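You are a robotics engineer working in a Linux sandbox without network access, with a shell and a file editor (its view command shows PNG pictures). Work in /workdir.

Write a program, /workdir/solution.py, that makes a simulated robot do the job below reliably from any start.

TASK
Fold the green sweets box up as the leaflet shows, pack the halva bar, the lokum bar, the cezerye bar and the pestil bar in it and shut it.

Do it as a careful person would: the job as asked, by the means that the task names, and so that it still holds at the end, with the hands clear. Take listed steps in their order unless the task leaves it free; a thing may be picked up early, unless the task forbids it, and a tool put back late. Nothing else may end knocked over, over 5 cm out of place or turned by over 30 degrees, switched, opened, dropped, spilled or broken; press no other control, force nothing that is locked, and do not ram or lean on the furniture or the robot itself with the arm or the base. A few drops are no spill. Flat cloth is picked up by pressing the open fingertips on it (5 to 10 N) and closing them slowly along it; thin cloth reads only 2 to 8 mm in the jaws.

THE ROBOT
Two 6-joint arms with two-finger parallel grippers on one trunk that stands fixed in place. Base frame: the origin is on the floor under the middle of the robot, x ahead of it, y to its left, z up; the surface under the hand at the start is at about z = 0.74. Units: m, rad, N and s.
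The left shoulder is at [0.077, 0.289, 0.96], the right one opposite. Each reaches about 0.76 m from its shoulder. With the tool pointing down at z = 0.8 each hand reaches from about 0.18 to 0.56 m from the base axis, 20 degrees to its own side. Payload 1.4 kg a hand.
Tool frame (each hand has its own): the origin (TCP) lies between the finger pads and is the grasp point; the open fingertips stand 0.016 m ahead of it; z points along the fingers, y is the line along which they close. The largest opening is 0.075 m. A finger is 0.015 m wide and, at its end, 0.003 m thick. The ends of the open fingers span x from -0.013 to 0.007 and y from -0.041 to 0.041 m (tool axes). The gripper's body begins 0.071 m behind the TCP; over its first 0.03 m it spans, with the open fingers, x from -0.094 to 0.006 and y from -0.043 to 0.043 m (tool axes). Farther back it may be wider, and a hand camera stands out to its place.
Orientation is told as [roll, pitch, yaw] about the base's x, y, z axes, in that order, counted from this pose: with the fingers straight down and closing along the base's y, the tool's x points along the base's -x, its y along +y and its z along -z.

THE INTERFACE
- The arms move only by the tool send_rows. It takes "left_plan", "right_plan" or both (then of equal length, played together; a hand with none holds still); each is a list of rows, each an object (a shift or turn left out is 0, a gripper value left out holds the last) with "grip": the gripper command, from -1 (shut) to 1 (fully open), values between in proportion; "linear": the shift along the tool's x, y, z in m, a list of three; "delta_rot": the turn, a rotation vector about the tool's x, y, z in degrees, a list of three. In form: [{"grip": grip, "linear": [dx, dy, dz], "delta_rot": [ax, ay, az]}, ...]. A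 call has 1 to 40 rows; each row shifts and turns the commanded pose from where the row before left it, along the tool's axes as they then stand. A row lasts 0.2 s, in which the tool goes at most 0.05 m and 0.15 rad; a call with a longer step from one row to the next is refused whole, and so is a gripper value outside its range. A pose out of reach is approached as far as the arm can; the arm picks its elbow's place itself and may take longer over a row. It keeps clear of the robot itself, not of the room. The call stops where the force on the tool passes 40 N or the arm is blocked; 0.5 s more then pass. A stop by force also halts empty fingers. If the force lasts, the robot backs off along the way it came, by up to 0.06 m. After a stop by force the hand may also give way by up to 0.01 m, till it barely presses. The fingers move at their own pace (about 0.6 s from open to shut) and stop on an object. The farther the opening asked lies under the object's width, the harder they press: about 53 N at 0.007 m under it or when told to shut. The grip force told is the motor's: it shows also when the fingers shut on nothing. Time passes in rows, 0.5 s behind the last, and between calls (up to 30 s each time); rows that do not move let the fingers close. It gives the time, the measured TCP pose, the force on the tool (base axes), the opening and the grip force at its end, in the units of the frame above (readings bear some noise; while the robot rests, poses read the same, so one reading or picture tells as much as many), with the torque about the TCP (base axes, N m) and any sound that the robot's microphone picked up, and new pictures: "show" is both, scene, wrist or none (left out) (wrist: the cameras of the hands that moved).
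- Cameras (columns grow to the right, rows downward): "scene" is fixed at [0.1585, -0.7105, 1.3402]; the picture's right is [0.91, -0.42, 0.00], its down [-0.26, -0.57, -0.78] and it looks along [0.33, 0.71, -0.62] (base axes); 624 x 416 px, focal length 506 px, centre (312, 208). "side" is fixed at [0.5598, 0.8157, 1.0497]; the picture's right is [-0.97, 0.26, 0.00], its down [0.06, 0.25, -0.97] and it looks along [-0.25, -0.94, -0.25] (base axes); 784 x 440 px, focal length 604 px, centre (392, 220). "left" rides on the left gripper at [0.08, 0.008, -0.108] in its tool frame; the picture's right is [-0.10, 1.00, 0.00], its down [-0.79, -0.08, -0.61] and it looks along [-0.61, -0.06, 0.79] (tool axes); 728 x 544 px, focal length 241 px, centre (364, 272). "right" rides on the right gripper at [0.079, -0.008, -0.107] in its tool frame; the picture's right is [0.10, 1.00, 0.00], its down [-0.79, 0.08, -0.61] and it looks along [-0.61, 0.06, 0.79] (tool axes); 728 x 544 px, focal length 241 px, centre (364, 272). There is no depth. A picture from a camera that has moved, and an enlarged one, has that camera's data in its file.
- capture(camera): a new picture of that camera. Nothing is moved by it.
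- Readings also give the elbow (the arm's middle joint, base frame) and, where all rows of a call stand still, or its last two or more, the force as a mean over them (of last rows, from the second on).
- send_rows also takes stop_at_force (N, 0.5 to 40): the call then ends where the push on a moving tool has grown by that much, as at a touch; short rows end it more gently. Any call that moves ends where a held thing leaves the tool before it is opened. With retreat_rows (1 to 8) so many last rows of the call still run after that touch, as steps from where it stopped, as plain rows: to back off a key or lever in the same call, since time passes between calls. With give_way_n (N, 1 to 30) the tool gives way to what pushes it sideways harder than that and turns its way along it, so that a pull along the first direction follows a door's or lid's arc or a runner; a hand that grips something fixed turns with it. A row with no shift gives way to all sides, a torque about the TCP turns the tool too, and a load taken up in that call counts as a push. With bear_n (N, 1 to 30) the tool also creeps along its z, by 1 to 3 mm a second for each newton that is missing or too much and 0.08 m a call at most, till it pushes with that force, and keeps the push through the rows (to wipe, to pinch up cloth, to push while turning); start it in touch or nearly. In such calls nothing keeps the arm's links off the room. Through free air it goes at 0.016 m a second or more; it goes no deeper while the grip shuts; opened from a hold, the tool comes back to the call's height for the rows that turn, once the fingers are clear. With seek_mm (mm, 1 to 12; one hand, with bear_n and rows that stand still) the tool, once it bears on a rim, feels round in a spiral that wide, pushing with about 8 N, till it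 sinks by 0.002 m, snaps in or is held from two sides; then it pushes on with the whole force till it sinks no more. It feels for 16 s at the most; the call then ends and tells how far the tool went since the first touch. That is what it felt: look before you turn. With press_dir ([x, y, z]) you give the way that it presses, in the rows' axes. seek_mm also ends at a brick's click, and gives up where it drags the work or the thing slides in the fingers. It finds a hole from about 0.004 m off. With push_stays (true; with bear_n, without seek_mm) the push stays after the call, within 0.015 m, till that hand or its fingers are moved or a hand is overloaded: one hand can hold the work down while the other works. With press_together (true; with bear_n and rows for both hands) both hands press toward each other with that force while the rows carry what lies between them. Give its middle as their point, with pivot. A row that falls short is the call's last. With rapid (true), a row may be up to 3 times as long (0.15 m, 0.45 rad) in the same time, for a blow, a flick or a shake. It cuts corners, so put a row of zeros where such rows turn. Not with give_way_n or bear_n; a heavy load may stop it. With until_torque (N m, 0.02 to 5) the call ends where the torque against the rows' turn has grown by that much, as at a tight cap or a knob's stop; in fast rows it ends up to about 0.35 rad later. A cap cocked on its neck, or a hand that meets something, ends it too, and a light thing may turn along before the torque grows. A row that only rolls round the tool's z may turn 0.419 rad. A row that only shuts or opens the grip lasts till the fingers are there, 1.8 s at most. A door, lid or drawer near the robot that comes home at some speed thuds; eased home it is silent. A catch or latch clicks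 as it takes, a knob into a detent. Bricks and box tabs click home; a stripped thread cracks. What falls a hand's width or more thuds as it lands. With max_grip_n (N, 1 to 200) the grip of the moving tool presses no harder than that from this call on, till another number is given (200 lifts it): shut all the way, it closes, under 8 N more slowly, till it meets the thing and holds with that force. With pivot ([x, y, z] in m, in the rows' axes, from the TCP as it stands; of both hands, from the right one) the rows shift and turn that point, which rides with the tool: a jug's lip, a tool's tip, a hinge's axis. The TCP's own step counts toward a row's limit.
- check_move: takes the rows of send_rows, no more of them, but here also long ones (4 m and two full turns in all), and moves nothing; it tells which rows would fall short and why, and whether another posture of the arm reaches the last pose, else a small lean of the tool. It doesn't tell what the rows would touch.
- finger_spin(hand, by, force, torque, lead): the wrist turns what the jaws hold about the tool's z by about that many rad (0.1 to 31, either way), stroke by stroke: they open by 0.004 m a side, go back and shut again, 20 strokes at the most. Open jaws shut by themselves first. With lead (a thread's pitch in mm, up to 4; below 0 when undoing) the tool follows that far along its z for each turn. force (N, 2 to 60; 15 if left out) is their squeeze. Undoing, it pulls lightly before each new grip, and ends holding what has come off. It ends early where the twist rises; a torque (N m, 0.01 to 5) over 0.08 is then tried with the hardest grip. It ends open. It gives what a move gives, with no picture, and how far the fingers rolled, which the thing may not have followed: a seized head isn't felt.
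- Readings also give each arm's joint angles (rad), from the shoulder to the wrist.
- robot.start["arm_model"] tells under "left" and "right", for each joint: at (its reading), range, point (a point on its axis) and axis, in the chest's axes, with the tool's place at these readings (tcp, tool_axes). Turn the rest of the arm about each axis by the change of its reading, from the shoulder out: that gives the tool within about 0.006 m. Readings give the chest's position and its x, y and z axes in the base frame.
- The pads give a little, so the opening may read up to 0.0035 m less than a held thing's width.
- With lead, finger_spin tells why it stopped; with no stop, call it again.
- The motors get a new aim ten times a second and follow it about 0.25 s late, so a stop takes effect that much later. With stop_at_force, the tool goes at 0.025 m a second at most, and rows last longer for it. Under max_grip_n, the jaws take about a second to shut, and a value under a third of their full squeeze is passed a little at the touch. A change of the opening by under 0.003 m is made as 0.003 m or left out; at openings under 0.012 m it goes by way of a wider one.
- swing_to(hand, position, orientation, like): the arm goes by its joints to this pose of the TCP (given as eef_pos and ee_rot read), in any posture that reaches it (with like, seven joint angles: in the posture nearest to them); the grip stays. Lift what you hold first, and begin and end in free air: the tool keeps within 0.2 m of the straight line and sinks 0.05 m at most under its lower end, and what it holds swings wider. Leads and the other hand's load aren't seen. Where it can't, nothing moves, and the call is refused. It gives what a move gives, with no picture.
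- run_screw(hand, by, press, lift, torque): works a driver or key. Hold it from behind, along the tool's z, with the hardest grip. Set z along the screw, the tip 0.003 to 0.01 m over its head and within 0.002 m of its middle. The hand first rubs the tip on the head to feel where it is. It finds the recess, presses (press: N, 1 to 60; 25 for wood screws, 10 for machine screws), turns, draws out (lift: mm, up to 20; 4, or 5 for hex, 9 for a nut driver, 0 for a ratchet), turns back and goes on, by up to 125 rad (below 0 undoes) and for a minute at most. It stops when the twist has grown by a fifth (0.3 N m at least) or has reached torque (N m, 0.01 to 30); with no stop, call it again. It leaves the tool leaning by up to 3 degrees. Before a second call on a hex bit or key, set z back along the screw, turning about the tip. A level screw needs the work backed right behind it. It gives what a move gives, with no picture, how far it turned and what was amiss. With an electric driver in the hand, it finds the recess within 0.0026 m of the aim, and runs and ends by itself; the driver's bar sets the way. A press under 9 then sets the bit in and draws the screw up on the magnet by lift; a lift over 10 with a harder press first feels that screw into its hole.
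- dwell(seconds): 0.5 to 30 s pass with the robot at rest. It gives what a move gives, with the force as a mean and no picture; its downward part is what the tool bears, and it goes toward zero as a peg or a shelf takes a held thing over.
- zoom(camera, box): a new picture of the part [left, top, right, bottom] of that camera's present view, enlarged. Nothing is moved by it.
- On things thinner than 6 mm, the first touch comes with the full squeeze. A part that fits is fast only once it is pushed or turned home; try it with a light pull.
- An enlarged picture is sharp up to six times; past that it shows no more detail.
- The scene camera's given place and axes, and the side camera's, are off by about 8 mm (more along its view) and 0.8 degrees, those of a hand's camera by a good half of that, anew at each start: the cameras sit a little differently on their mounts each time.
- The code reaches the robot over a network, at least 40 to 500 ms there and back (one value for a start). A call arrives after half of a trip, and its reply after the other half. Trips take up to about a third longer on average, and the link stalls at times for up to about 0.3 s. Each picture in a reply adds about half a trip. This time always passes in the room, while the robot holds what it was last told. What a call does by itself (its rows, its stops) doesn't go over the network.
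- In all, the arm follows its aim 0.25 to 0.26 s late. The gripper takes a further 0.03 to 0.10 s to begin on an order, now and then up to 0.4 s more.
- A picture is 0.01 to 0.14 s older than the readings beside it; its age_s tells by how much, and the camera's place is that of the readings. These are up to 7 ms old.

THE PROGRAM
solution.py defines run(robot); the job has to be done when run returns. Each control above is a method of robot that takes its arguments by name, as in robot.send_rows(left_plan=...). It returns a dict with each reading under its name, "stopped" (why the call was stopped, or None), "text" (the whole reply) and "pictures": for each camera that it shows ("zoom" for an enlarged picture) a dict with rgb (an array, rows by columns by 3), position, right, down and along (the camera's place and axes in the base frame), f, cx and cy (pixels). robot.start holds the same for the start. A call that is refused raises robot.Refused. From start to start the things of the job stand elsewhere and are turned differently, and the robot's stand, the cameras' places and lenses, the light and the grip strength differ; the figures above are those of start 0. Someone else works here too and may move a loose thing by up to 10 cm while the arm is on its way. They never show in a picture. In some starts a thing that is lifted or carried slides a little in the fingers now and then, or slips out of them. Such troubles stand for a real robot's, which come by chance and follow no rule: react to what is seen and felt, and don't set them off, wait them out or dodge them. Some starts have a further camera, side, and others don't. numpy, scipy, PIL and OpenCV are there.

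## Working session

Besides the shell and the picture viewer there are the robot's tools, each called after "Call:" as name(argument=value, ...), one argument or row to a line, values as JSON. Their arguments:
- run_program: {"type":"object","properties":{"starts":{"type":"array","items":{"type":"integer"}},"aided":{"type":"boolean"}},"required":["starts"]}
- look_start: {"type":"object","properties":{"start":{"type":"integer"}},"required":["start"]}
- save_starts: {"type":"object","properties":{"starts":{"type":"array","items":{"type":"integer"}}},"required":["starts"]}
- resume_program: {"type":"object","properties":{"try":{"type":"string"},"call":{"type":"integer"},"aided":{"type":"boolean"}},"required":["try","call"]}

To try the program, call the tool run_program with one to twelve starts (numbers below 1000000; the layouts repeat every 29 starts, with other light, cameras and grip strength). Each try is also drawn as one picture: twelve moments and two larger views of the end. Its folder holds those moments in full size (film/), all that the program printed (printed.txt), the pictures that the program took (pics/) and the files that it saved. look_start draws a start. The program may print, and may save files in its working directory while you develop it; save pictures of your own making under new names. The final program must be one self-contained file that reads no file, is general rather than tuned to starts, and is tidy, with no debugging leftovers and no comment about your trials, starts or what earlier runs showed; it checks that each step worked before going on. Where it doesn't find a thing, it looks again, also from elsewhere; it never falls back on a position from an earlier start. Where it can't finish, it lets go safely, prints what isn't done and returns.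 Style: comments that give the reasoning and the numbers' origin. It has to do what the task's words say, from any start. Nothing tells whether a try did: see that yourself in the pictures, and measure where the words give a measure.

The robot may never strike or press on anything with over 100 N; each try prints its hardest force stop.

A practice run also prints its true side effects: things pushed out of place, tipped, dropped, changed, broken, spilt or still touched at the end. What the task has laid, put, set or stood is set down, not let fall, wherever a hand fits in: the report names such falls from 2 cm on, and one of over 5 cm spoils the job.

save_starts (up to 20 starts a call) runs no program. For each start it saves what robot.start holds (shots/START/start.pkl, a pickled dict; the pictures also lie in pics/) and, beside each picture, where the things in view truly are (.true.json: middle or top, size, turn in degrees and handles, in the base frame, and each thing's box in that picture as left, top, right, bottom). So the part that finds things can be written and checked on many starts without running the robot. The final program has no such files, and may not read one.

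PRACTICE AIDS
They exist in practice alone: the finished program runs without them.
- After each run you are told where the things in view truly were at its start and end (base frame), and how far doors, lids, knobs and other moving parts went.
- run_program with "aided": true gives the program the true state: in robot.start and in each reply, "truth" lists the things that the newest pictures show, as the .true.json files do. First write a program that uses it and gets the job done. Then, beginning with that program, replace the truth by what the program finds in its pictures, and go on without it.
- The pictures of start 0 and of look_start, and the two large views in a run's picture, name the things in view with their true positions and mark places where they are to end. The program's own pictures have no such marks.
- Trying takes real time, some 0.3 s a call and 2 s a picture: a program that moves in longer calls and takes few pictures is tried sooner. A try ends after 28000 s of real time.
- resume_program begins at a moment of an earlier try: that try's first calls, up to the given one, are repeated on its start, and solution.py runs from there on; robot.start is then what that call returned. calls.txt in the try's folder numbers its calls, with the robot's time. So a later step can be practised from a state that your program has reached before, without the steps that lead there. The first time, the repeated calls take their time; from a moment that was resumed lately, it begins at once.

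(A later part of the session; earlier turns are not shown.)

```bash
cd /workdir/dev; cat plan.py eye.py job.py
```

```text
# ---------------------------------------------------------------- choosing poses and ways
class Trouble(Exception):
    """A step that can't be done as planned."""

def other(h):
    return HANDS[h == 'left']

def panel_blocks(box):
    """A thin block for each panel that stands off the table."""
    out = {}
    for name, R, t in zip(NAMES, *box.frames()):
        ring = PANELS[name]['outline']
        lo, hi = ring.min(0), ring.max(0)
        if (ring @ R[2, :2] + t[2]).max() > box.pos[2] + 0.003:
            out[name] = t + R[:, :2] @ (lo + hi) / 2, R, np.r_[(hi - lo) / 2, CARD / 2]
    return out

def shape_of(W, h, keys=None):
    """The balls of an arm at these keys, or as it stands: true centres, commanded centres and radii."""
    hand, true, told = W.hands[h], [], []
    for s in keys or [hand.key()]:
        p, R = map(np.array, zip((s.p, s.R), hand.told(s.p, s.R, s.push) if keys else hand.chain.fk(hand.cmd)))
        c, r = arm_balls(p, R, hand.chain.ik(p, R)[2], s.opening)
        true.append(c[0]), told.append(c[1])
    return np.array(true), np.array(told), r
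NOBODY = [], [], None

def eased(x):
    return np.minimum(x, 1 + 0.1 * (np.minimum(x, 4) - 1))

DEPTH = np.r_[TIP[2] - hand_balls(0)[:, 2], [1] * ARM_BALLS]     # of each ball behind the fingertips
MARGIN = np.clip(0.003 + 0.1 * DEPTH, 0, 0.012)                  # grows from the tips, whose place is known best
SOME = (DEPTH > 0.06) | (np.arange(len(DEPTH)) % 3 == 0)

def clearance(c, r, blocks, touching=(), table=True):
    """For each pose, the least gap of its balls from the table and the blocks, in margins."""
    depth = DEPTH[:len(r)]
    gap = np.where((depth > 0.02) & table, c[..., 2] - r - TABLE - CARD, 1)
    low, high = c.min((0, 1)) - 0.09, c.max((0, 1)) + 0.09
    for name, b in blocks.items():
        size = np.abs(b[1]) @ b[2]
        if np.all(b[0] + size > low) and np.all(b[0] - size < high):
            gap = np.minimum(gap, np.where(depth > 0.045 if name in touching else True, block_gap(c, r, b), 1))
    return eased((gap / MARGIN[:len(r)]).min(1))

def ease(W, h, p, R, opening, box=None, mate=None, touching=(), floor=-1.0, push=0.0):
    """How well each pose suits: 1 and more is roomy, under 0 it is out of reach or meets something.
    The fingers may meet the panels and things named in `touching`; poses under `floor` aren't worked out further."""
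    hand = W.hands[h]
    mate = shape_of(W, other(h)) if mate is None else mate
    trunk = {name: b for name, b in TRUNK.items() if name != h}
    score = np.full(len(p), 2.0)
    # The true pose must clear the room; the commanded one, which the robot checks itself, must clear the robot.
    for told in (0, 1):
        k = np.flatnonzero(score > floor)
        pk, Rk = hand.told(p[k], R[k], np.broadcast_to(push, (len(p), 6))[k]) if told else (p[k], R[k])
        _, room, joints = hand.chain.ik(pk, Rk)
        score[k] = np.minimum(score[k], eased((room + 0.02) / 0.05 if told else (room - 0.03) / 0.2))
        m = score[k] > floor
        if not m.any():
            break
        k, (c, r) = k[m], arm_balls(pk[m], Rk[m], joints[m], opening)
        if told:
            score[k] = np.minimum(score[k], clearance(c, r + 0.004, trunk, table=False))
        else:
            score[k] = np.minimum(score[k], clearance(c, r, {**trunk, **W.things, **panel_blocks(box or W.box)}, touching))
        for one in mate[told]:
            m = score[k] > floor
            if m.any():
                gap = ball_gap(c[m][:, SOME], r[SOME], one[None, SOME], mate[2][SOME])
                score[k[m]] = np.minimum(score[k[m]], eased((gap - 0.005 * told) / 0.012))
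    return score

JOINT_REACH = np.array([1, 1, 1, 0.7, 0.6, 0.35])   # how far a joint's turn moves the hand, roughly
def dense(qs, step=0.025):
    out = [qs[0][None]]
    for a, b in zip(qs, qs[1:]):
        n = int(np.max(np.abs(b - a) * JOINT_REACH) / step) + 1
        out.append(a + (b - a) * np.arange(1, n + 1)[:, None] / n)
    return np.concatenate(out)

def find_way(W, h, goal, opening, mate=None):
    """Joint waypoints from where the hand is to a pose, or None: the shortest clear way over a lazily checked roadmap."""
    hand = W.hands[h]
    chain, start = hand.chain, hand.true(hand.aim)
    ends = np.array([chain.ik(*start)[0], chain.ik(*goal)[0]])
    def worth(qs):
        return ease(W, h, *chain.fk(qs), opening, mate=mate)
    at_ends = worth(ends)
    def clear(qs):
        # Near its two ends the way need not be better than they are.
        away = np.abs((qs[:, None] - ends) * JOINT_REACH).max(2)
        return worth(qs) >= np.minimum(0.9, (at_ends - 0.25 + 6 * away).min(1))
    if at_ends[1] < -0.5:
        return None
    if clear(dense(ends)).all():
        return ends
    rng = np.random.default_rng(0)
    nodes = [ends]
    for p, R in (start, goal):
        back = rng.uniform(0.01, 0.14, (50, 1)) * (rng.uniform(0, 1, (50, 1)) * (UP + R[:, 2]) - R[:, 2] + rng.normal(0, 0.25, (50, 3)))
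        nodes.append(chain.ik(p + back, np.tile(R, (50, 1, 1)))[0])
    u = rng.uniform(0, 1, (200, 1))
    nodes.append(u * ends[0] + (1 - u) * ends[1] + rng.normal(0, 1, (200, 6)) * [0.35, 0.3, 0.3, 0.25, 0.25, 0.4] + [-0.15, -0.2, 0, 0, 0, 0])
    nodes = np.concatenate(nodes)
    nodes = np.r_[ends, nodes[2:][clear(nodes[2:]) & np.all((nodes[2:] > chain.lo) & (nodes[2:] < chain.hi), 1)]]
    # Long hops are dear, as they are less likely to be clear.
    length = np.linalg.norm((nodes[:, None] - nodes) * JOINT_REACH, axis=2) ** 1.3 + 0.05
    checked = set()
    for _ in range(150):
        dist, before = dijkstra(length, indices=0, return_predecessors=True)
        if np.isinf(dist[1]):
            break
        way = [1]
        while way[-1]:
            way.append(before[way[-1]])
        for a, b in zip(way, way[1:]):
            if (a, b) not in checked:
                if not clear(dense(nodes[[a, b]])).all():
                    length[a, b] = length[b, a] = 0
                    break
                checked.add((a, b))
        else:
            return nodes[way[::-1]]
    return None

def follow_way(W, h, way, opening):
    hand = W.hands[h]
    qs = dense(way, 0.08)[1:]
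    before = hand.q.copy()
    if abs(opening - hand.opening) > 0.002:
        W.play({}, {h: opening})
    if not W.play({h: hand.follow(list(zip(*hand.chain.fk(qs))), np.zeros((len(qs), 6)))}, rest=3):
        raise Trouble('the way was blocked')
    if np.linalg.norm(hand.tip() - hand.key(hand.aim).p - hand.key(hand.aim).R @ TIP) > 0.018:
        # So far off in free air, the robot's commanded pose isn't the one kept here.
        note('RESYNC', h, mm(hand.tip() - hand.key(hand.aim).p - hand.key(hand.aim).R @ TIP))
        hand.cmd = hand.command(hand.q, hand.sense, 0)
    else:
        hand.learn(before)

def travel(W, h, goal, opening):
    """Go to a pose through free air; the other hand makes room if it must."""
    let_go(W, h)
    way = find_way(W, h, goal, opening)
    if way is None:
        park(W, other(h))
        way = find_way(W, h, goal, opening)
    if way is None:
        raise Trouble('no clear way')
    follow_way(W, h, way, opening)

def move(W, h, keys, step=0.008, chunk=3, **options):
    """Straight lines through the keys. Where the hand has no load it goes a few rows at a time, making up for its lag."""
    hand = W.hands[h]
    a, rows = hand.key(hand.aim), []
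    for b in keys:
        part = between((a.p, a.R), (b.p, b.R), step=step, least=int(abs(b.ask - a.ask) / 0.02) + 1)
        for j, pose in enumerate(part):
            u = (j + 1) / len(part)
            rows.append((pose, a.push + u * (b.push - a.push), a.ask + u * (b.ask - a.ask) if b.ask and a.ask else b.ask))
        a = b
    while rows:
        free = not np.any(rows[0][1])
        n = next((i for i, row in enumerate(rows) if np.any(row[1]) == free or free and i == chunk), len(rows))
        (poses, pushes, widths), rows, before = zip(*rows[:n]), rows[n:], hand.q
        learns = free and not np.any(hand.push)
        if not W.play({h: hand.follow(poses, pushes)}, {h: widths}, rest=1, **options):
            return False
        if learns:
            hand.learn(before)
    return True

def drive(W, h, keys, most=8.0, **options):
    """Go through keys that push a panel, adding as much force as it takes to keep up with them."""
    hand, extra = W.hands[h], 0.01 * UP
    for key in keys:
        hand.aim = hand.q
        if not (trace if TRACE[0] else move)(W, h, [key.plus(extra)], **options) and not W.slipped:
            return False
        extra = extra + 130 * (key.p + key.R @ TIP - hand.tip())     # the arm gives about 1 mm to 0.25 N
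        extra *= min(1, most / np.linalg.norm(extra))
    return True

def settle(W, h, key, within=0.0015):
    """Repeat a key until the fingertips are there."""
    for _ in range(3):
        if np.linalg.norm(W.hands[h].tip() - key.p - key.R @ TIP) < within:
            break
        move(W, h, [key])

def let_go(W, h):
    """Take a pressing hand off the card: straight up, or it drags the box along."""
    hand = W.hands[h]
    if hand.holds:
        p, R = hand.true(hand.aim)
        hand.holds = None
        move(W, h, [Key(p + d, R, hand.opening) for d in (0.002 * UP, 0.008 * UP, 0.012 * UP - 0.015 * R[:, 2])])
        W.loosen(0.002, 1)

def leaning(lean, toward, spin):
    """Tool axes with the hand leaning by `lean` toward the bearing `toward`, camera first at bearing `spin` (degrees)."""
    lean, toward, spin = np.broadcast_arrays(*map(np.radians, (lean, toward, spin)))
    axis = np.stack([-np.sin(toward), np.cos(toward), 0 * toward], -1)
    return rv(axis * lean[..., None]) @ rv((spin - np.pi)[..., None] * UP) @ R0

def grid(*ranges):
    return [g.ravel() for g in np.meshgrid(*ranges, indexing='ij')]

def lowest_corner(R, opening=0.0):
    """The point of the fingertips that meets a level surface first."""
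    down = -R[..., 2, :]
    return np.stack([0.0005 + 0.0055 * np.clip(down[..., 0] * 10, -1, 1), (opening / 2 + 0.0023) * np.clip(down[..., 1] * 10, -1, 1), 0 * down[..., 0] + TIP[2]], -1)

def park(W, h):
    let_go(W, h)
    s = 1 if h == 'left' else -1
    for x, y, z in ((0.30, 0.30, 0.93), (0.28, 0.38, 0.97), (0.32, 0.24, 1.0)):
        way = find_way(W, h, (np.array([x, s * y, z]), leaning(15, 180 - s * 20, 180 - s * 20)), W.hands[h].opening)
        if way is not None:
            return follow_way(W, h, way, W.hands[h].opening)
    raise Trouble('no way back')

# ---------------------------------------------------------------- where each hand's camera sits
def _finger_outline():
    """Points (tool axes, y from the pad) round the end of a finger, as its own camera sees it."""
    line = np.array([(-18.5, 0, 0.2), (-9.1, 0, 10.2), (-5.3, 0, 15.5), (5.5, 0, 15.7), (6, 2.7, 15.3), (6, 6.9, -9.5), (6, 11, -19.5)]) / 1000
    parts = [(a + u * (b - a), b - a) for a, b, n in zip(line, line[1:], (6, 4, 8, 4, 16, 6)) for u in (np.arange(n) + 0.5) / n]
    return map(np.array, zip(*parts))
OUTLINE, OUTLINE_DIR = _finger_outline()

def pick(image, uv):
    uv = uv.astype(np.float32)
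    return cv2.remap(image, uv[..., 0], uv[..., 1], cv2.INTER_LINEAR, borderMode=cv2.BORDER_REPLICATE)

def find_eye(hand, pic):
    """The camera's place on the hand that makes both fingertips match the picture, and the worse tip's match (0 to 1)."""
    v = View(pic)
    v.pos, v.R = hand.eye
    rgb = cv2.GaussianBlur(v.rgb.astype(np.float32), (0, 0), 0.7)
    fingers = []
    for s in (-1, 1):
        P = (OUTLINE + [0, hand.width / 2, 0]) * [1, s, 1]
        t = v.project(P + 0.01 * OUTLINE_DIR * [1, s, 1])[0] - v.project(P)[0]
        inside = np.array([(-0.012, s * (hand.width / 2 + y), -0.025) for y in np.linspace(-0.004, 0.016, 15)])
        colours = pick(rgb, v.project(inside[None])[0])[0]
        d = np.log((rgb + 12) / (np.median(colours[np.argsort(np.ptp(colours, axis=1))[:7]], 0) + 12))
        # The finger is dark grey: whatever has a colour, or is much brighter, isn't finger.
        other_colour = np.tanh(3 * np.ptp(d, axis=2) + 0.7 * np.maximum(d.mean(2) - 0.2, 0))
        fingers.append((P, s * np.c_[t[:, 1], -t[:, 0]] / np.linalg.norm(t, axis=1, keepdims=True), other_colour))
    shift = np.zeros(3)
    for span, count in ((0.012, 19), (0.002, 9), (0.002, 9), (0.0005, 7)):
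        coarse = span > 0.01
        shifts = shift + (np.array(grid(*[np.linspace(-span, span, count)] * 3)).T * [1, 1, 2]) @ v.R.T
        gap = v.f * (0.009 if coarse else 0.003)
        scores = []
        for P, normal, image in fingers:
            uv = v.project(P - shifts[:, None])[0]
            step = pick(image if coarse else rgb, uv + gap * normal) - pick(image if coarse else rgb, uv - gap * normal)
            scores.append((step if coarse else np.sqrt(np.linalg.norm(step, axis=-1))).mean(1))
        k = np.argmax(scores[0] + scores[1])
        shift, match = shifts[k], min(s[k] for s in scores) if coarse else match
    return v.pos + shift, match

# ---------------------------------------------------------------- folding
def perform(W, stroke, spots=(), may_slide=True, **options):
    h, i = get_ready(W, stroke, spots, may_slide)
    W.loosen(0.002, 1)
    look(W, [h]); sync(W)
    steps = stroke.steps(W.box, i)
    go = (lambda keys: trace(W, h, keys, **options)) if TRACE[0] else lambda keys: move(W, h, keys, **options)
    go(steps[:2])
    settle(W, h, steps[1])
    hand, part, done = W.hands[h], [], True
    for key, after in zip(steps[2:-2], steps[3:]):
        part.append(key)
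        if key.least or after is steps[-2] or (key.into is None) != (after.into is None):
            done = (go(part) if key.into is None else drive(W, h, part, **options)) and hand.width >= key.least
            part = []
            if not done:
                note('BAIL', mm(hand.width))
                break
    if not (done and go(steps[-2:])):
        # The hand goes straight up before it opens, or it would shove the box.
        here = hand.key()
        here.opening = here.ask = hand.opening if hand.width < 0.002 else min(hand.width + 0.012, OPEN)
        move(W, h, [here.off(0), here.off(0.012 * UP), here.off(0.03 * UP - 0.02 * here.R[:, 2])])
    return done

def observe(W, guesses):
    for n, (a, sd) in guesses.items():
        W.unsure(n, a, sd)
    W.loosen(0.004, 1.5)
    look(W, [*HANDS, *W.fixed]); sync(W)
    note('  now', ' '.join(f'{k} {v:.1f}' for k, v in W.box.ang.items() if abs(v) > 1))

MIDDLE = [(0, 0), (35, 0), (-35, 0), (0, 30), (0, -30), (60, 20), (-60, 20), (60, -20), (-60, -20)]
def scoop(W, shares, name, edges, out, squeeze=16, rise=42):
    for attempt in itertools.count():
        if W.box.local(W.box.at(*edges[0], 0, name))[2] > 7.5:
            return
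        if attempt == 5:
            raise Trouble('would not lift')
        note('SCOOP', name)
        done = perform(W, scoop_stroke(W.box, shares, name, edges, out, rise), max_grip_n=squeeze)
        observe(W, {n: (keeps(W.box.ang[n] + 36 * share) if done else W.box.ang[n], 6) for n, share in shares.items()})

def bend(W, name, spots, peak, holds, carry=0.0, crush=0.0, kept=None):
    a, kept = W.box.ang[name], kept or keeps(peak)
    note('BEND', name, round(a, 1), peak)
    there, back = [*np.linspace(a, peak, int((peak - a) / 8) + 2), peak, peak], np.linspace(peak, kept - 3, 4)[1:]
    perform(W, push_stroke(W.box, name, spots, *([{name: x} for x in part] for part in (there, back)), carry, crush), holds)
    observe(W, {name: (kept, 10)}); truth_now(W)

def straighten(W, name):
    """A crease keeps some degrees of the way it was last moved, so a side that was pushed outward is pinched upright once more."""
    perform(W, slide_stroke(W.box, np.zeros((1, 3)), name), max_grip_n=10)
    observe(W, {name: (W.box.ang[name] + 4, 4)}); truth_now(W)

def raise_front(W):
    start = np.array([W.box.ang[n] for n in ROLL])
    def state(a):
        give = np.interp(a - start[0], (0, 12, 40, 92), (0, 11, 25, 36))
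        return dict(zip(ROLL, (a, start[1] + 0.55 * give, start[2] + 0.45 * give)))
    there = [state(a) for a in (*np.linspace(start[0], 24, 7), *np.linspace(24, 94, 11)[1:], 94)]
    back = [state(80), state(65), state(50), dict(zip(ROLL, (45, start[1] + 5, start[2])))]
    perform(W, push_stroke(W.box, 'inner', [(x, -134) for x in (0, 20, -20)], there, back, 4.0, touching=ROLL), MIDDLE)
    observe(W, {n: (back[-1][n], 8) for n in ROLL}); truth_now(W)
REAR = [(x, y) for y in (40, 55, 20) for x in (0, 35, -35)]
```

```bash
cd /workdir/dev; cat fold.py
```

```text
# ---------------------------------------------------------------- a fingertip on a panel
def _finger_edges():
    """Points along the four long edges of a finger: x, y from the pad, z."""
    up = np.r_[np.arange(0, 0.016, 0.001), np.arange(0.016, 0.047, 0.002)]
    thick = 0.0025 + 0.17 * up + 0.25 * np.maximum(up - 0.026, 0)
    front, rear = 0 * up + 0.006, -0.0053 - 0.85 * up
    return np.concatenate([np.c_[x, y, TIP[2] - up] for x, y in ((front, 0 * up), (front, thick), (rear, 0 * up), (rear, 0.0013 + thick / 2))])
FINGER_EDGES = _finger_edges()
SHUT_EDGES = np.r_[FINGER_EDGES, FINGER_EDGES * [1, -1, 1]]

def within(name, uv):
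    """Whether points in the flat blank's axes lie on a panel (its convex hull)."""
    ring = cv2.convexHull(PANELS[name]['outline'].astype(np.float32))[:, 0].astype(float)
    t = np.roll(ring, -1, 0) - ring
    return np.all(uv @ np.c_[t[:, 1], -t[:, 0]].T <= np.sum(ring * np.c_[t[:, 1], -t[:, 0]], 1) + 1e-7, -1)

def normal(box, name, face=-1):
    return face * box.frames()[0][NAMES.index(name)][:, 2]

def way_off(box, name, face=-1):
    """The way off a panel's face: along its normal, but never down into the table."""
    away = normal(box, name, face)
    away[2] = max(away[2], 0)
    return away / np.linalg.norm(away)

def touch(box, name, spot, R, opening, face=-1, finger=None):
    """TCP places, one for each R, at which a fingertip lies on a face of a panel (-1: the box's outside) at `spot` (mm).
    Where the finger's shank meets the panel's edge first, it stays that much short.
    `finger` is the side (+-1 along the tool's y) of the one that touches, if the jaws are open.
    Also gives the places of contact in the flat blank's axes."""
    Rs, ts = box.frames()
    Rp, t = Rs[NAMES.index(name)], ts[NAMES.index(name)]
    if finger is None:
        rays, tip = SHUT_EDGES @ R.transpose(0, 2, 1), R @ TIP
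    else:
        side = np.stack([1 + 0 * finger, finger, 1 + 0 * finger], -1)[:, None]
        rays = ((FINGER_EDGES + [0, opening / 2, 0]) * side) @ R.transpose(0, 2, 1)
        tip = R @ TIP + R[..., 1] * finger[:, None] * opening / 2
    p = box.at(*spot, 0, name) - tip
    # The tip stays a centimetre under the panel's highest edge, so that this can't slip off it.
    brim = (PANELS[name]['outline'] @ Rp[2, :2]).max() + t[2]
    away = way_off(box, name, face)
    p[:, 2] = np.maximum(np.minimum(p[:, 2], brim - 0.011 + 0.02 * away[2] - tip[:, 2]), box.pos[2] - rays[..., 2].min(1))
    local, d = (p[:, None] + rays - t) @ Rp, away @ Rp
    shift = (face * CARD / 2 - local[..., 2]) / d[2]
    hits = local[..., :2] + shift[..., None] * d[:2]
    shift = np.where(within(name, hits), shift, 0)
    return p + shift.max(1)[:, None] * away, hits[np.arange(len(p)), shift.argmax(1)]

def lever(name, uv):
    """How far points of a panel are from its crease."""
    x, y, _ = PANELS[name]['axis']
    return np.abs((uv - PANELS[name]['pivot'][:2]) @ [-y, x])

# A crease bent this far (degrees) ... keeps this much; past about 115 degrees it is crushed and keeps more.
PEAKS, KEPT = (0, 12, 42, 106, 138, 160), (0, 0, 17, 56, 79, 93)
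def keeps(peak):
    return np.interp(peak, PEAKS, KEPT)

def peak_for(kept):
    return np.interp(kept, KEPT[1:], PEAKS[1:])

def turns(angles, axis):
    return rv(np.radians(angles)[:, None] * np.eye(3)[axis])

# ---------------------------------------------------------------- strokes
class Stroke:
    """A move in many variants. keys(box, k) lists its steps for the variants k; the first and last are in free air.
    `touching` names the panels that the fingers are meant to meet."""
    def __init__(self, box, keys, cost, touching):
        steps = keys(box, np.arange(len(cost)))
        self.box, self.keys, self.touching = box, keys, touching
        self.cost = cost + np.max([s.cost + 0 * cost for s in steps], 0)
        hardest = int(np.argmax([np.abs(s.push).max() for s in steps]))
        self.samples = [steps[i] for i in sorted({*np.linspace(0, len(steps) - 1, 9).astype(int), 1, hardest})]
        # How well the hand clears the box itself is the same wherever the box lies.
        self.bound = np.full(len(cost), 1.3)
        for s in self.samples:
            k, balls = np.flatnonzero(self.bound > 0), hand_balls(s.opening)
            if len(k):
                c = s.p[k, None] + balls[:, :3] @ s.R[k].transpose(0, 2, 1)
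                self.bound[k] = np.minimum(self.bound[k], clearance(c, balls[:, 3], panel_blocks(s.box), touching))
    def rate(self, W, h, box, quick=False):
        """The best variants for a hand, with their ease less their cost; reach sifts them before clearance does."""
        samples = [s if box is self.box else s.carried(self.box, box) for s in (self.samples[2::3] if quick else self.samples)]
        k = np.flatnonzero(self.bound > 0.15)
        score = self.bound[k]
        for step in ('reach', 'clearance'):
            for s in samples:
                if len(k):
                    new = (W.hands[h].chain.ik(s.p[k], s.R[k])[1] - 0.03) / 0.2 if step == 'reach' else ease(W, h, s.p[k], s.R[k], s.opening, s.box, NOBODY, self.touching, 0.1, s.push[k])
                    score = np.minimum(score, new)
                    k, score = k[score > 0.15], score[score > 0.15]
            order = np.argsort(self.cost[k] - score)
            if step == 'reach':
                order = order[:150:3] if quick else order[:400]
            k, score = k[order], score[order]
        return [(worth, h, i) for worth, i in zip(score - self.cost[k], k[:60])]
    def steps(self, box, i):
        return [s.one() for s in self.keys(box, np.array([i]))]

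def sweep(W, h, steps):
    """The balls of an arm along a stroke."""
    return shape_of(W, h, [steps[j] for j in np.linspace(0, len(steps) - 1, 6).astype(int)])

def press_poses(W, h, places, states, mate, force):
    """Poses of the shut fingers on these places (listed best first), best first, each with its worth."""
    i, lean, toward, spin = grid(np.arange(len(places)), (12, 26, 38, 50), np.arange(0, 360, 30), np.arange(0, 360, 24))
    R = leaning(lean, toward, spin)
    p = np.array(places)[i] - apply(R, lowest_corner(R))
    cost = 0.002 * lean + 0.02 * i
    _, room, joints = W.hands[h].chain.ik(p, R)
    score = np.minimum((room - 0.03) / 0.2, 1.3)
    if len(mate[0]):
        # Crossed arms lock each other in: each wrist has to keep to its own side of the other.
        apart = (joints[:, 1, 1, None] - mate[0][:, 4 - ARM_BALLS, 1]) * (1 if h == 'left' else -1)
        score = np.minimum(score, 0.4 + apart.min(1) / 0.1)
    for box, who in [(states[0], (mate[0][::max(1, len(mate[0]) - 1)], [], mate[2]))] + [(b, NOBODY) for b in states[1:]] + [(states[0], mate)]:
        k = np.flatnonzero(score > 0.15)
        k = k[np.argsort((cost - score)[k])]
        if who is mate:
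            score[k[150:]], k = 0, k[:150]
        if len(k):
            score[k] = np.minimum(score[k], ease(W, h, p[k], R[k], 0.0, box, who, floor=0.15, push=np.r_[-force * UP, 0, 0, 0]))
    return [(score[k] - cost[k], (p[k], R[k])) for k in np.argsort(cost - score)[:4] if score[k] > 0.15]

def press(W, h, pose, force):
    """Come down on the box's floor from just above, looking first, and keep it pressed on the table."""
    before = W.box
    look(W, [h])
    p, R = carried(pose, before, W.box)
    move(W, h, [Key(p + 0.004 * UP, R)] + [Key(p, R, loads=[(-u * force * UP, TIP)]) for u in (0.2, 0.6, 1)])
    W.hands[h].holds = True
    W.loosen(0.002, 1)

HOLD = 10.0
def pair(W, stroke, box, spots):
    """The best hand and variant for a stroke with the box at this place, and poses for the other hand on the spots."""
    options = sorted(sum((stroke.rate(W, h, box) for h in HANDS), []), reverse=True)
    best = -9, None, None, None
    for worth, h, i in options[:1] + options[2:40:7]:
        if worth < best[0] + 0.15:
            break
        if not spots:
            return worth, h, i, None
        steps = stroke.steps(box, i)
        states = [steps[j].box for j in (0, len(steps) // 3, len(steps) * 2 // 3, -4)]
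        poses = press_poses(W, other(h), [box.at(*s, 1.5) for s in spots], states, sweep(W, h, steps), HOLD)
        if poses and min(worth, poses[0][0]) > best[0]:
            best = min(worth, poses[0][0]), h, i, poses
    return best

# ---------------------------------------------------------------- sliding the box to where a stroke is easy
def shifted(box, d):
    """The box moved by x, y (m) and turned (degrees)."""
    return Box(box.pos + [d[0], d[1], 0], Rz(d[2]) @ box.R, box.ang)

def slide_path(W, d):
    """The steps of a slide, which turns the box before, while or after shifting it, or None. The box must
    meet nothing on the way, and its floor must stay where the table is known to be."""
    Rs, ts = W.box.frames()
    rim = (ts[E_PANEL] + apply(Rs[E_PANEL], E_POINT))[::3] - W.box.pos
    end = shifted(W.box, d)
    if any(cv2.pointPolygonTest(W.table, end.at(x, y)[:2].tolist(), False) < 0 for x in (-90, 90) for y in (-60, 60)):
        return None
    for corner in np.array([np.array(d) / 2, (d[0], d[1], 0), (0, 0, d[2])]):
        path = np.concatenate([np.linspace(a, b, int(np.abs((b - a) / [0.02, 0.02, 7]).max()) + 2) for a, b in ((0 * corner, corner), (corner, d))])
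        points = np.array([W.box.pos + [x, y, 0] + rim @ Rz(turn).T for x, y, turn in path])
        gap = np.min([block_gap(points, 0, b).min(1) for b in (TRUNK['plate'], TRUNK['column'], *W.things.values())], 0)
        if gap.min() >= min(0.012, gap[0] - 0.001):
            return path
    return None

def handles(box):
    """Places where the jaws can pinch a standing wall: panel, spot and the bearing of its outside."""
    out = [('side' + t, (s * 120, y), 90 - 90 * s) for t, s in SIDES for y in (0, -30, 30) if box.ang['side' + t] > 55]
    return out + [('front', (x, -90), -90) for x in (0, -40, 40) if min(box.ang[n] for n in ('front', 'top', 'inner')) > 80]
SIDES = (('+', 1), ('-', -1))

def slide_stroke(box, path, only=None):
    """The jaws pinch a wall and take the box along, lifted a little so that they don't press it on the table."""
    grips = [g for g in handles(box) if only in (None, g[0])]
    j, side, flip = grid(np.arange(len(grips)), np.arange(-40, 41, 10), (90, -90))
    out = np.array([g[2] for g in grips])[j]
    R_all = turns(out, 2) @ turns(side, 0) @ turns(flip, 2) @ R0
    def keys(box, k):
        def key(d, lift, opening):
            b = shifted(box, d)
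            R = b.R @ R_all[k]
            return Key(np.array([b.at(*spot, 0, name) for name, spot, _ in grips])[j[k]] + lift * UP - R @ TIP, R, max(opening, 0.004), b, ask=opening)
        first = [key(path[0], 0.05, 0.034), key(path[0], 0, 0.034)] + [key(path[0], 0, 0)] * 5
        return first + [key(d, 0.004, 0) for d in path] + [key(path[-1], 0, 0)] + [key(path[-1], z, 0.034) for z in (0, 0, 0.05)]
    return Stroke(box, keys, 0.003 * np.abs(side) + 0.03 * (j % 3 > 0), [g[0] for g in grips] + ['top', 'inner'])

def better_place(W, stroke, spots, now):
    """The slide that makes a stroke easiest for the least effort, or None; found by sampling ever closer round the best."""
    rng = np.random.default_rng(0)
    def effort(d):
        return 0.1 + 1.2 * np.hypot(d[0], d[1]) + 0.002 * abs(d[2])
    found = []
    for spread in (1, 1.5, 0.5, 0.3):
        middle = max(found)[1] if found and spread < 1 else np.r_[(np.array([0.38, 0]) - W.box.pos[:2]) / 2, 0]
        tries = middle + spread * rng.normal(0, 1, (200, 3)) * [0.04, 0.06, 30]
        for d in itertools.islice((d for d in tries if slide_path(W, d) is not None), 20):
            b = shifted(W.box, d)
            worths = [max([o[0] for o in stroke.rate(W, h, b, True)], default=-1) for h in HANDS]
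            if spots:
                far = [np.linalg.norm(b.pos[:2] - W.hands[other(h)].chain.foot[:2]) for h in HANDS]
                worths = np.minimum(worths, (0.64 - np.array(far)) / 0.1)
            found.append((min(max(worths), 1.0) - effort(d), tuple(d)))
    best = now, None
    for guess, d in sorted(found, reverse=True)[:8]:
        if guess > best[0] + 0.1:
            worth = min(pair(W, stroke, shifted(W.box, d), spots)[0], pair(W, slide_stroke(W.box, slide_path(W, d)), W.box, ())[0] + 0.4, 1.0) - effort(d)
            best = max(best, (worth, d), key=lambda o: o[0])
    return best[1]

def get_ready(W, stroke, spots=(), may_slide=True):
    """Bring one hand to the stroke's start and set the other on the floor at one of the spots. Gives hand and variant."""
    worth, h, i, poses = pair(W, stroke, W.box, spots)
    for _ in range(3):
        d = better_place(W, stroke, spots, worth) if may_slide and worth < 0.55 and handles(W.box) else None
        if d is None:
            break
        note('SLIDE', round(worth, 2), np.round(d, 3))
        perform(W, slide_stroke(W.box, slide_path(W, d)), may_slide=False, max_grip_n=20)
        W.box = shifted(W.box, d)
        W.loosen(0.008, 3)
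        look(W, [*HANDS, *W.fixed], WIDE)
        worth, h, i, poses = pair(W, stroke, W.box, spots)
        if worth > 0.3:
            break
    if h is None:
        raise Trouble('out of reach')
    note('READY', h, i, round(worth, 2))
    g, steps = other(h), stroke.steps(W.box, i)
    holder, mate = W.hands[g], sweep(W, h, steps)
    p, R = holder.true()
    stays = min(ease(W, g, p[None] + 0.004 * UP, R[None], holder.width, s.box, mate, push=holder.push)[0] for s in steps[::4])
    if spots and holder.holds and stays > 0.7 and min(np.linalg.norm(W.box.at(*s) - holder.tip()) for s in spots) < 0.025:
        way = find_way(W, h, (steps[0].p, steps[0].R), steps[0].opening)
        if way is not None:
            follow_way(W, h, way, steps[0].opening)
            return h, i
    let_go(W, g)
    if not spots and stays < 0.9:
        park(W, g)
    travel(W, h, (steps[0].p, steps[0].R), steps[0].opening)
    if not spots:
        return h, i
    for _, (p, R) in poses:
        way = find_way(W, g, (p + 0.02 * UP, R), 0.0)
        if way is not None:
            follow_way(W, g, way, 0.0)
            press(W, g, (p, R), HOLD)
            return h, i
    raise Trouble('no way for the holding hand')
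WIDE = (0.03, 0.02, 0.012, 0.006, 0.003, 0.002, 0.0015)

def push_stroke(box, name, spots, there, back, carry=0.0, crush=0.0, face=-1, touching=(), count=2500):
    """Shut fingertips push a panel through `there`, a list of crease angles, press on it with the force `crush`, and let it
    come `back`. While the panel is low the finger's shank carries its edge by friction, pressing against it with `carry`."""
    path = there + back
    rng = np.random.default_rng(0)
    j = rng.integers(len(spots), size=count)
    lean, toward, spin, follow = (rng.uniform(0, 1, (count, 4)) ** [0.7, 1, 1, 2] * [52, 360, 360, 0.6]).T
    R_all = box.R.T @ leaning(lean, toward, spin)
    # The hand may turn along with the panel by the share `follow`.
    turned = [lg(box.R.T @ box.with_(a).frames()[0][NAMES.index(name)] @ box.with_(path[len(path) // 3]).frames()[0][NAMES.index(name)].T @ box.R) for a in path]
    def keys(box, k):
        out = []
        for angles, turn in zip(path, turned):
            b, R = box.with_(angles), box.R @ rv(follow[k, None] * turn) @ R_all[k]
            p, uv = np.zeros((len(k), 3)), np.zeros((len(k), 2))
            for n in np.unique(j[k]):
                p[j[k] == n], uv[j[k] == n] = touch(b, name, spots[n], R[j[k] == n], 0.0, face)
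            outward, away = normal(b, name, face), way_off(b, name, face)
            key = Key(p, R, 0.0, b, [(-carry * np.clip(-outward[2] / 0.5 - 0.3, 0, 1) * away, TIP)])
            # Bad are a contact near the crease, a finger that points away from the face, and one that overhangs a low edge.
            key.into, key.cost = -away, 30 * np.maximum(lever(name, np.array(spots[0]) / 1000) - 0.004 - lever(name, uv), 0)
            key.cost += 0.3 * np.maximum(R[..., 2] @ outward, 0)
            if outward[2] < -0.6:
                rays = SHUT_EDGES @ R.transpose(0, 2, 1)
                height, ahead = rays[..., 2] - rays[..., 2].min(1, keepdims=True), -rays @ away
                ramp = np.degrees((np.where(height < 0.004, ahead, -1).max(1) - np.where(height < 0.018, ahead, -1).max(1)) / 0.014)
                key.cost += 0.004 * (25 - np.degrees(-R[..., 2] @ away)).clip(0) + 0.04 * np.maximum(-12 - ramp, 0)
            out.append(key)
        def off(key):
            return [key.off(-0.007 * key.into), key.off(-0.009 * key.into - 0.035 * key.R[..., 2])]
        ends, peak = off(out[0])[::-1] + off(out[-1]), out[len(there) - 1]
        # Leaning the force downward, as far as friction allows, keeps it from shoving the box.
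        down = (peak.into - 0.4 * UP) / np.linalg.norm(peak.into - 0.4 * UP)
        hard = [peak.plus(u * crush * down) for u in (0.25, 0.5, 0.75, 1, 1, 1, 1, 0.6, 0.25) if crush]
        for key in out[len(there):]:
            key.into = None
        return ends[:2] + out[:len(there)] + hard + out[len(there):] + ends[2:]
    return Stroke(box, keys, 0.002 * lean + 0.04 * j + 0.15 * follow, (name, *touching))

def jaw_axes(out, tilt, side, flip):
    """Tool axes, in the box's, with the jaws closing along the bearing `out`; `tilt` lifts the outer finger."""
    return Rz(out) @ Ry(-tilt) @ turns(side, 0) @ turns(flip, 2) @ R0

def jaw_tip(out, side, flip, which, opening):
    """The lowest corner of the outer (1) or inner (-1) finger's pad, in tool axes."""
    R = jaw_axes(out, 0, side, flip)
    return np.c_[lowest_corner(R)[:, 0], which * np.sign(R[..., 1] @ Rz(out)[:, 0]) * opening / 2, 0 * side + TIP[2]]

def scoop_stroke(box, shares, name, edges, out, rise=42, press=25.0, span=0.066):
    """One fingertip presses the card on the table, the other squeezes a panel's cut edge and lifts it by friction
    as the hand tilts. `shares` tells how the bend spreads over the creases between the two."""
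    j, side, flip = grid(np.arange(len(edges)), np.arange(-40, 41, 8), (90, -90))
    def keys(box, k):
        o = box.R @ Rz(out)[:, 0]
        def tip(which, w):
            return jaw_tip(out, side[k], flip[k], which, w)
        def edge(b):
            return np.array([b.at(*e, -1.5, name) for e in edges])[j[k]]
        # The inner fingertip stays where it is set down; the outer one starts on the table.
        foot = edge(box) * [1, 1, 0] + (box.pos[2] + CARD / 2) * UP - span * o
        under = edge(box)[0, 2] - (box.pos[2] - CARD / 2)
        def key(b, inner, outer, opening=None):
            d = edge(b)[0] - foot[0]
            d = np.array([d @ o, d[2]])
            R = box.R @ jaw_axes(out, np.degrees(np.arctan2(d[1], d[0]) - np.arcsin(under / np.linalg.norm(d))), side[k], flip[k])
            w = opening or np.sqrt(d @ d - under ** 2)
            return Key(foot - apply(R, tip(-1, w)), R, w, b, [(-inner * press * UP, tip(-1, w)), (-outer * press * UP, tip(1, w))], opening or 0.0)
        down = key(box, 0.15, 0.15, OPEN)
        steps = [down.off(0.02 * UP), down.off(0.004 * UP), down, key(box, 0.5, 0.5, OPEN)] + [key(box, 0.5, 0.5) for _ in range(4)]
        steps[-1].least = span - 0.018
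        for a in np.linspace(0, rise, int(rise / 5) + 1):
            b = box.with_({n: box.ang[n] + share * a for n, share in shares.items()})
            steps.append(key(b, 1, 0))
        rest = box.with_({n: max(keeps(b.ang[n]), box.ang[n]) for n in shares})
        end = key(b, 0.3, 0, OPEN)
        return steps + [end, end.off(0.006 * UP + 0.003 * o, box=rest), end.off(0.03 * UP + 0.003 * o, box=rest)]
    return Stroke(box, keys, 0.004 * np.abs(side) + 0.03 * j, (name, *shares))

def roll_stroke(box, reach=30):
    """One finger of the open jaws pushes the inner wall over and down, `reach` mm from its crease; the other
    catches the front wall from outside, and in the end the two pinch the double wall. The tabs have to slide over the
    floor for that, and would jam if the pad rubbed downward: so the jaws then close along a line that rises."""
    x, side, flip, most = grid((0, -22, 22, -44, 44), np.arange(-40, 41, 10), (90, -90), (22, 30, 38))
    start = np.array([box.ang[n] for n in ROLL])
    curl = max(start[1] + start[2] + 15, 60)
    def state(over):
        top = max(start[1], np.interp(over, (0, 100, 130, 158, 168, 180), (0, 68, 88, 88, 75, 68)))
        return np.interp(over, (60, 100, 130, 152), (76, 84, 88, 90)), top, over - top
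    path = [*np.linspace(start, state(curl), 7)] + [state(a) for a in np.linspace(curl, 158, 14)[1:]]
    def keys(box, k):
        def key(angles, tilt, down=5.0):
            b, over = box.with_(dict(zip(ROLL, angles))), angles[1] + angles[2]
            R = box.R @ turns(tilt + 0 * side[k], 0) @ jaw_axes(90, 0, side[k], flip[k])
            lead = np.sign(R[..., 1] @ box.R[:, 1])
            p = np.zeros((len(k), 3))
            for n in np.unique(x[k]):
                m = x[k] == n
                p[m] = touch(b, 'inner', (n, -118.3 - reach), R[m], 0.0, finger=lead[m])[0]
            # The other finger comes down well outside the front wall and only then closes in on it, with its tip or its pad.
            along, outward = R[..., 1] * lead[:, None], normal(b, 'front')
            to_brim = b.at(0, -111.5, -1.5, 'front') - p - R @ TIP
            gap = max((to_brim @ outward / -(along @ outward)).max(), -np.sum(to_brim * along, 1).min()) + np.interp(over, (100, 128), (0.012, 0))
            w = gap if over > 90 else np.clip(gap, 0.03, 0.05)
            if over > 122:
                return Key(p - along * w / 2, R, w, b, [(-down * UP, TIP)], ask=w if over < 160 else 0.0)
            out = Key(p - along * w / 2, R, w, b, [(-normal(b, 'inner') * over / 70, TIP)])
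            out.into = -normal(b, 'inner')
            return out
        def tilt(angles):
            """Both pads stick, so the outer one has to stay at one height on the front wall."""
            _, y, z = box.local(box.with_(dict(zip(ROLL, angles))).at(0, -118.3 - reach, -1.5, 'inner'))
            return np.minimum(most[k], np.degrees(np.arctan2(z - 21, y + 68)))
        out = [key(a, tilt(a)) for a in path]
        pinch = [key(state(a), t, 2.0) for a, t in ((163, -10), (170, -10), (176, -10), (180, -10), (180, -8), (180, -5), (180, -2), (180, 0), (180, 0), (180, 0))]
        first, last = out[0], pinch[-1]
        away = way_off(first.box, 'inner')
        return ([first.off(0.009 * away - 0.03 * first.R[..., 2]), first.off(0.007 * away)] + out + pinch
                + [last.off(0, 0.03), last.off(-0.05 * last.R[..., 2], 0.03)])
    return Stroke(box, keys, 0.003 * np.abs(side) + 0.002 * np.abs(x) + 0.004 * np.abs(most - 30), ROLL + ('fear+', 'fear-'))
ROLL = ('front', 'top', 'inner')
SPRING = 0.0107    # N m for each metre of crease and each degree that it would spring back
```

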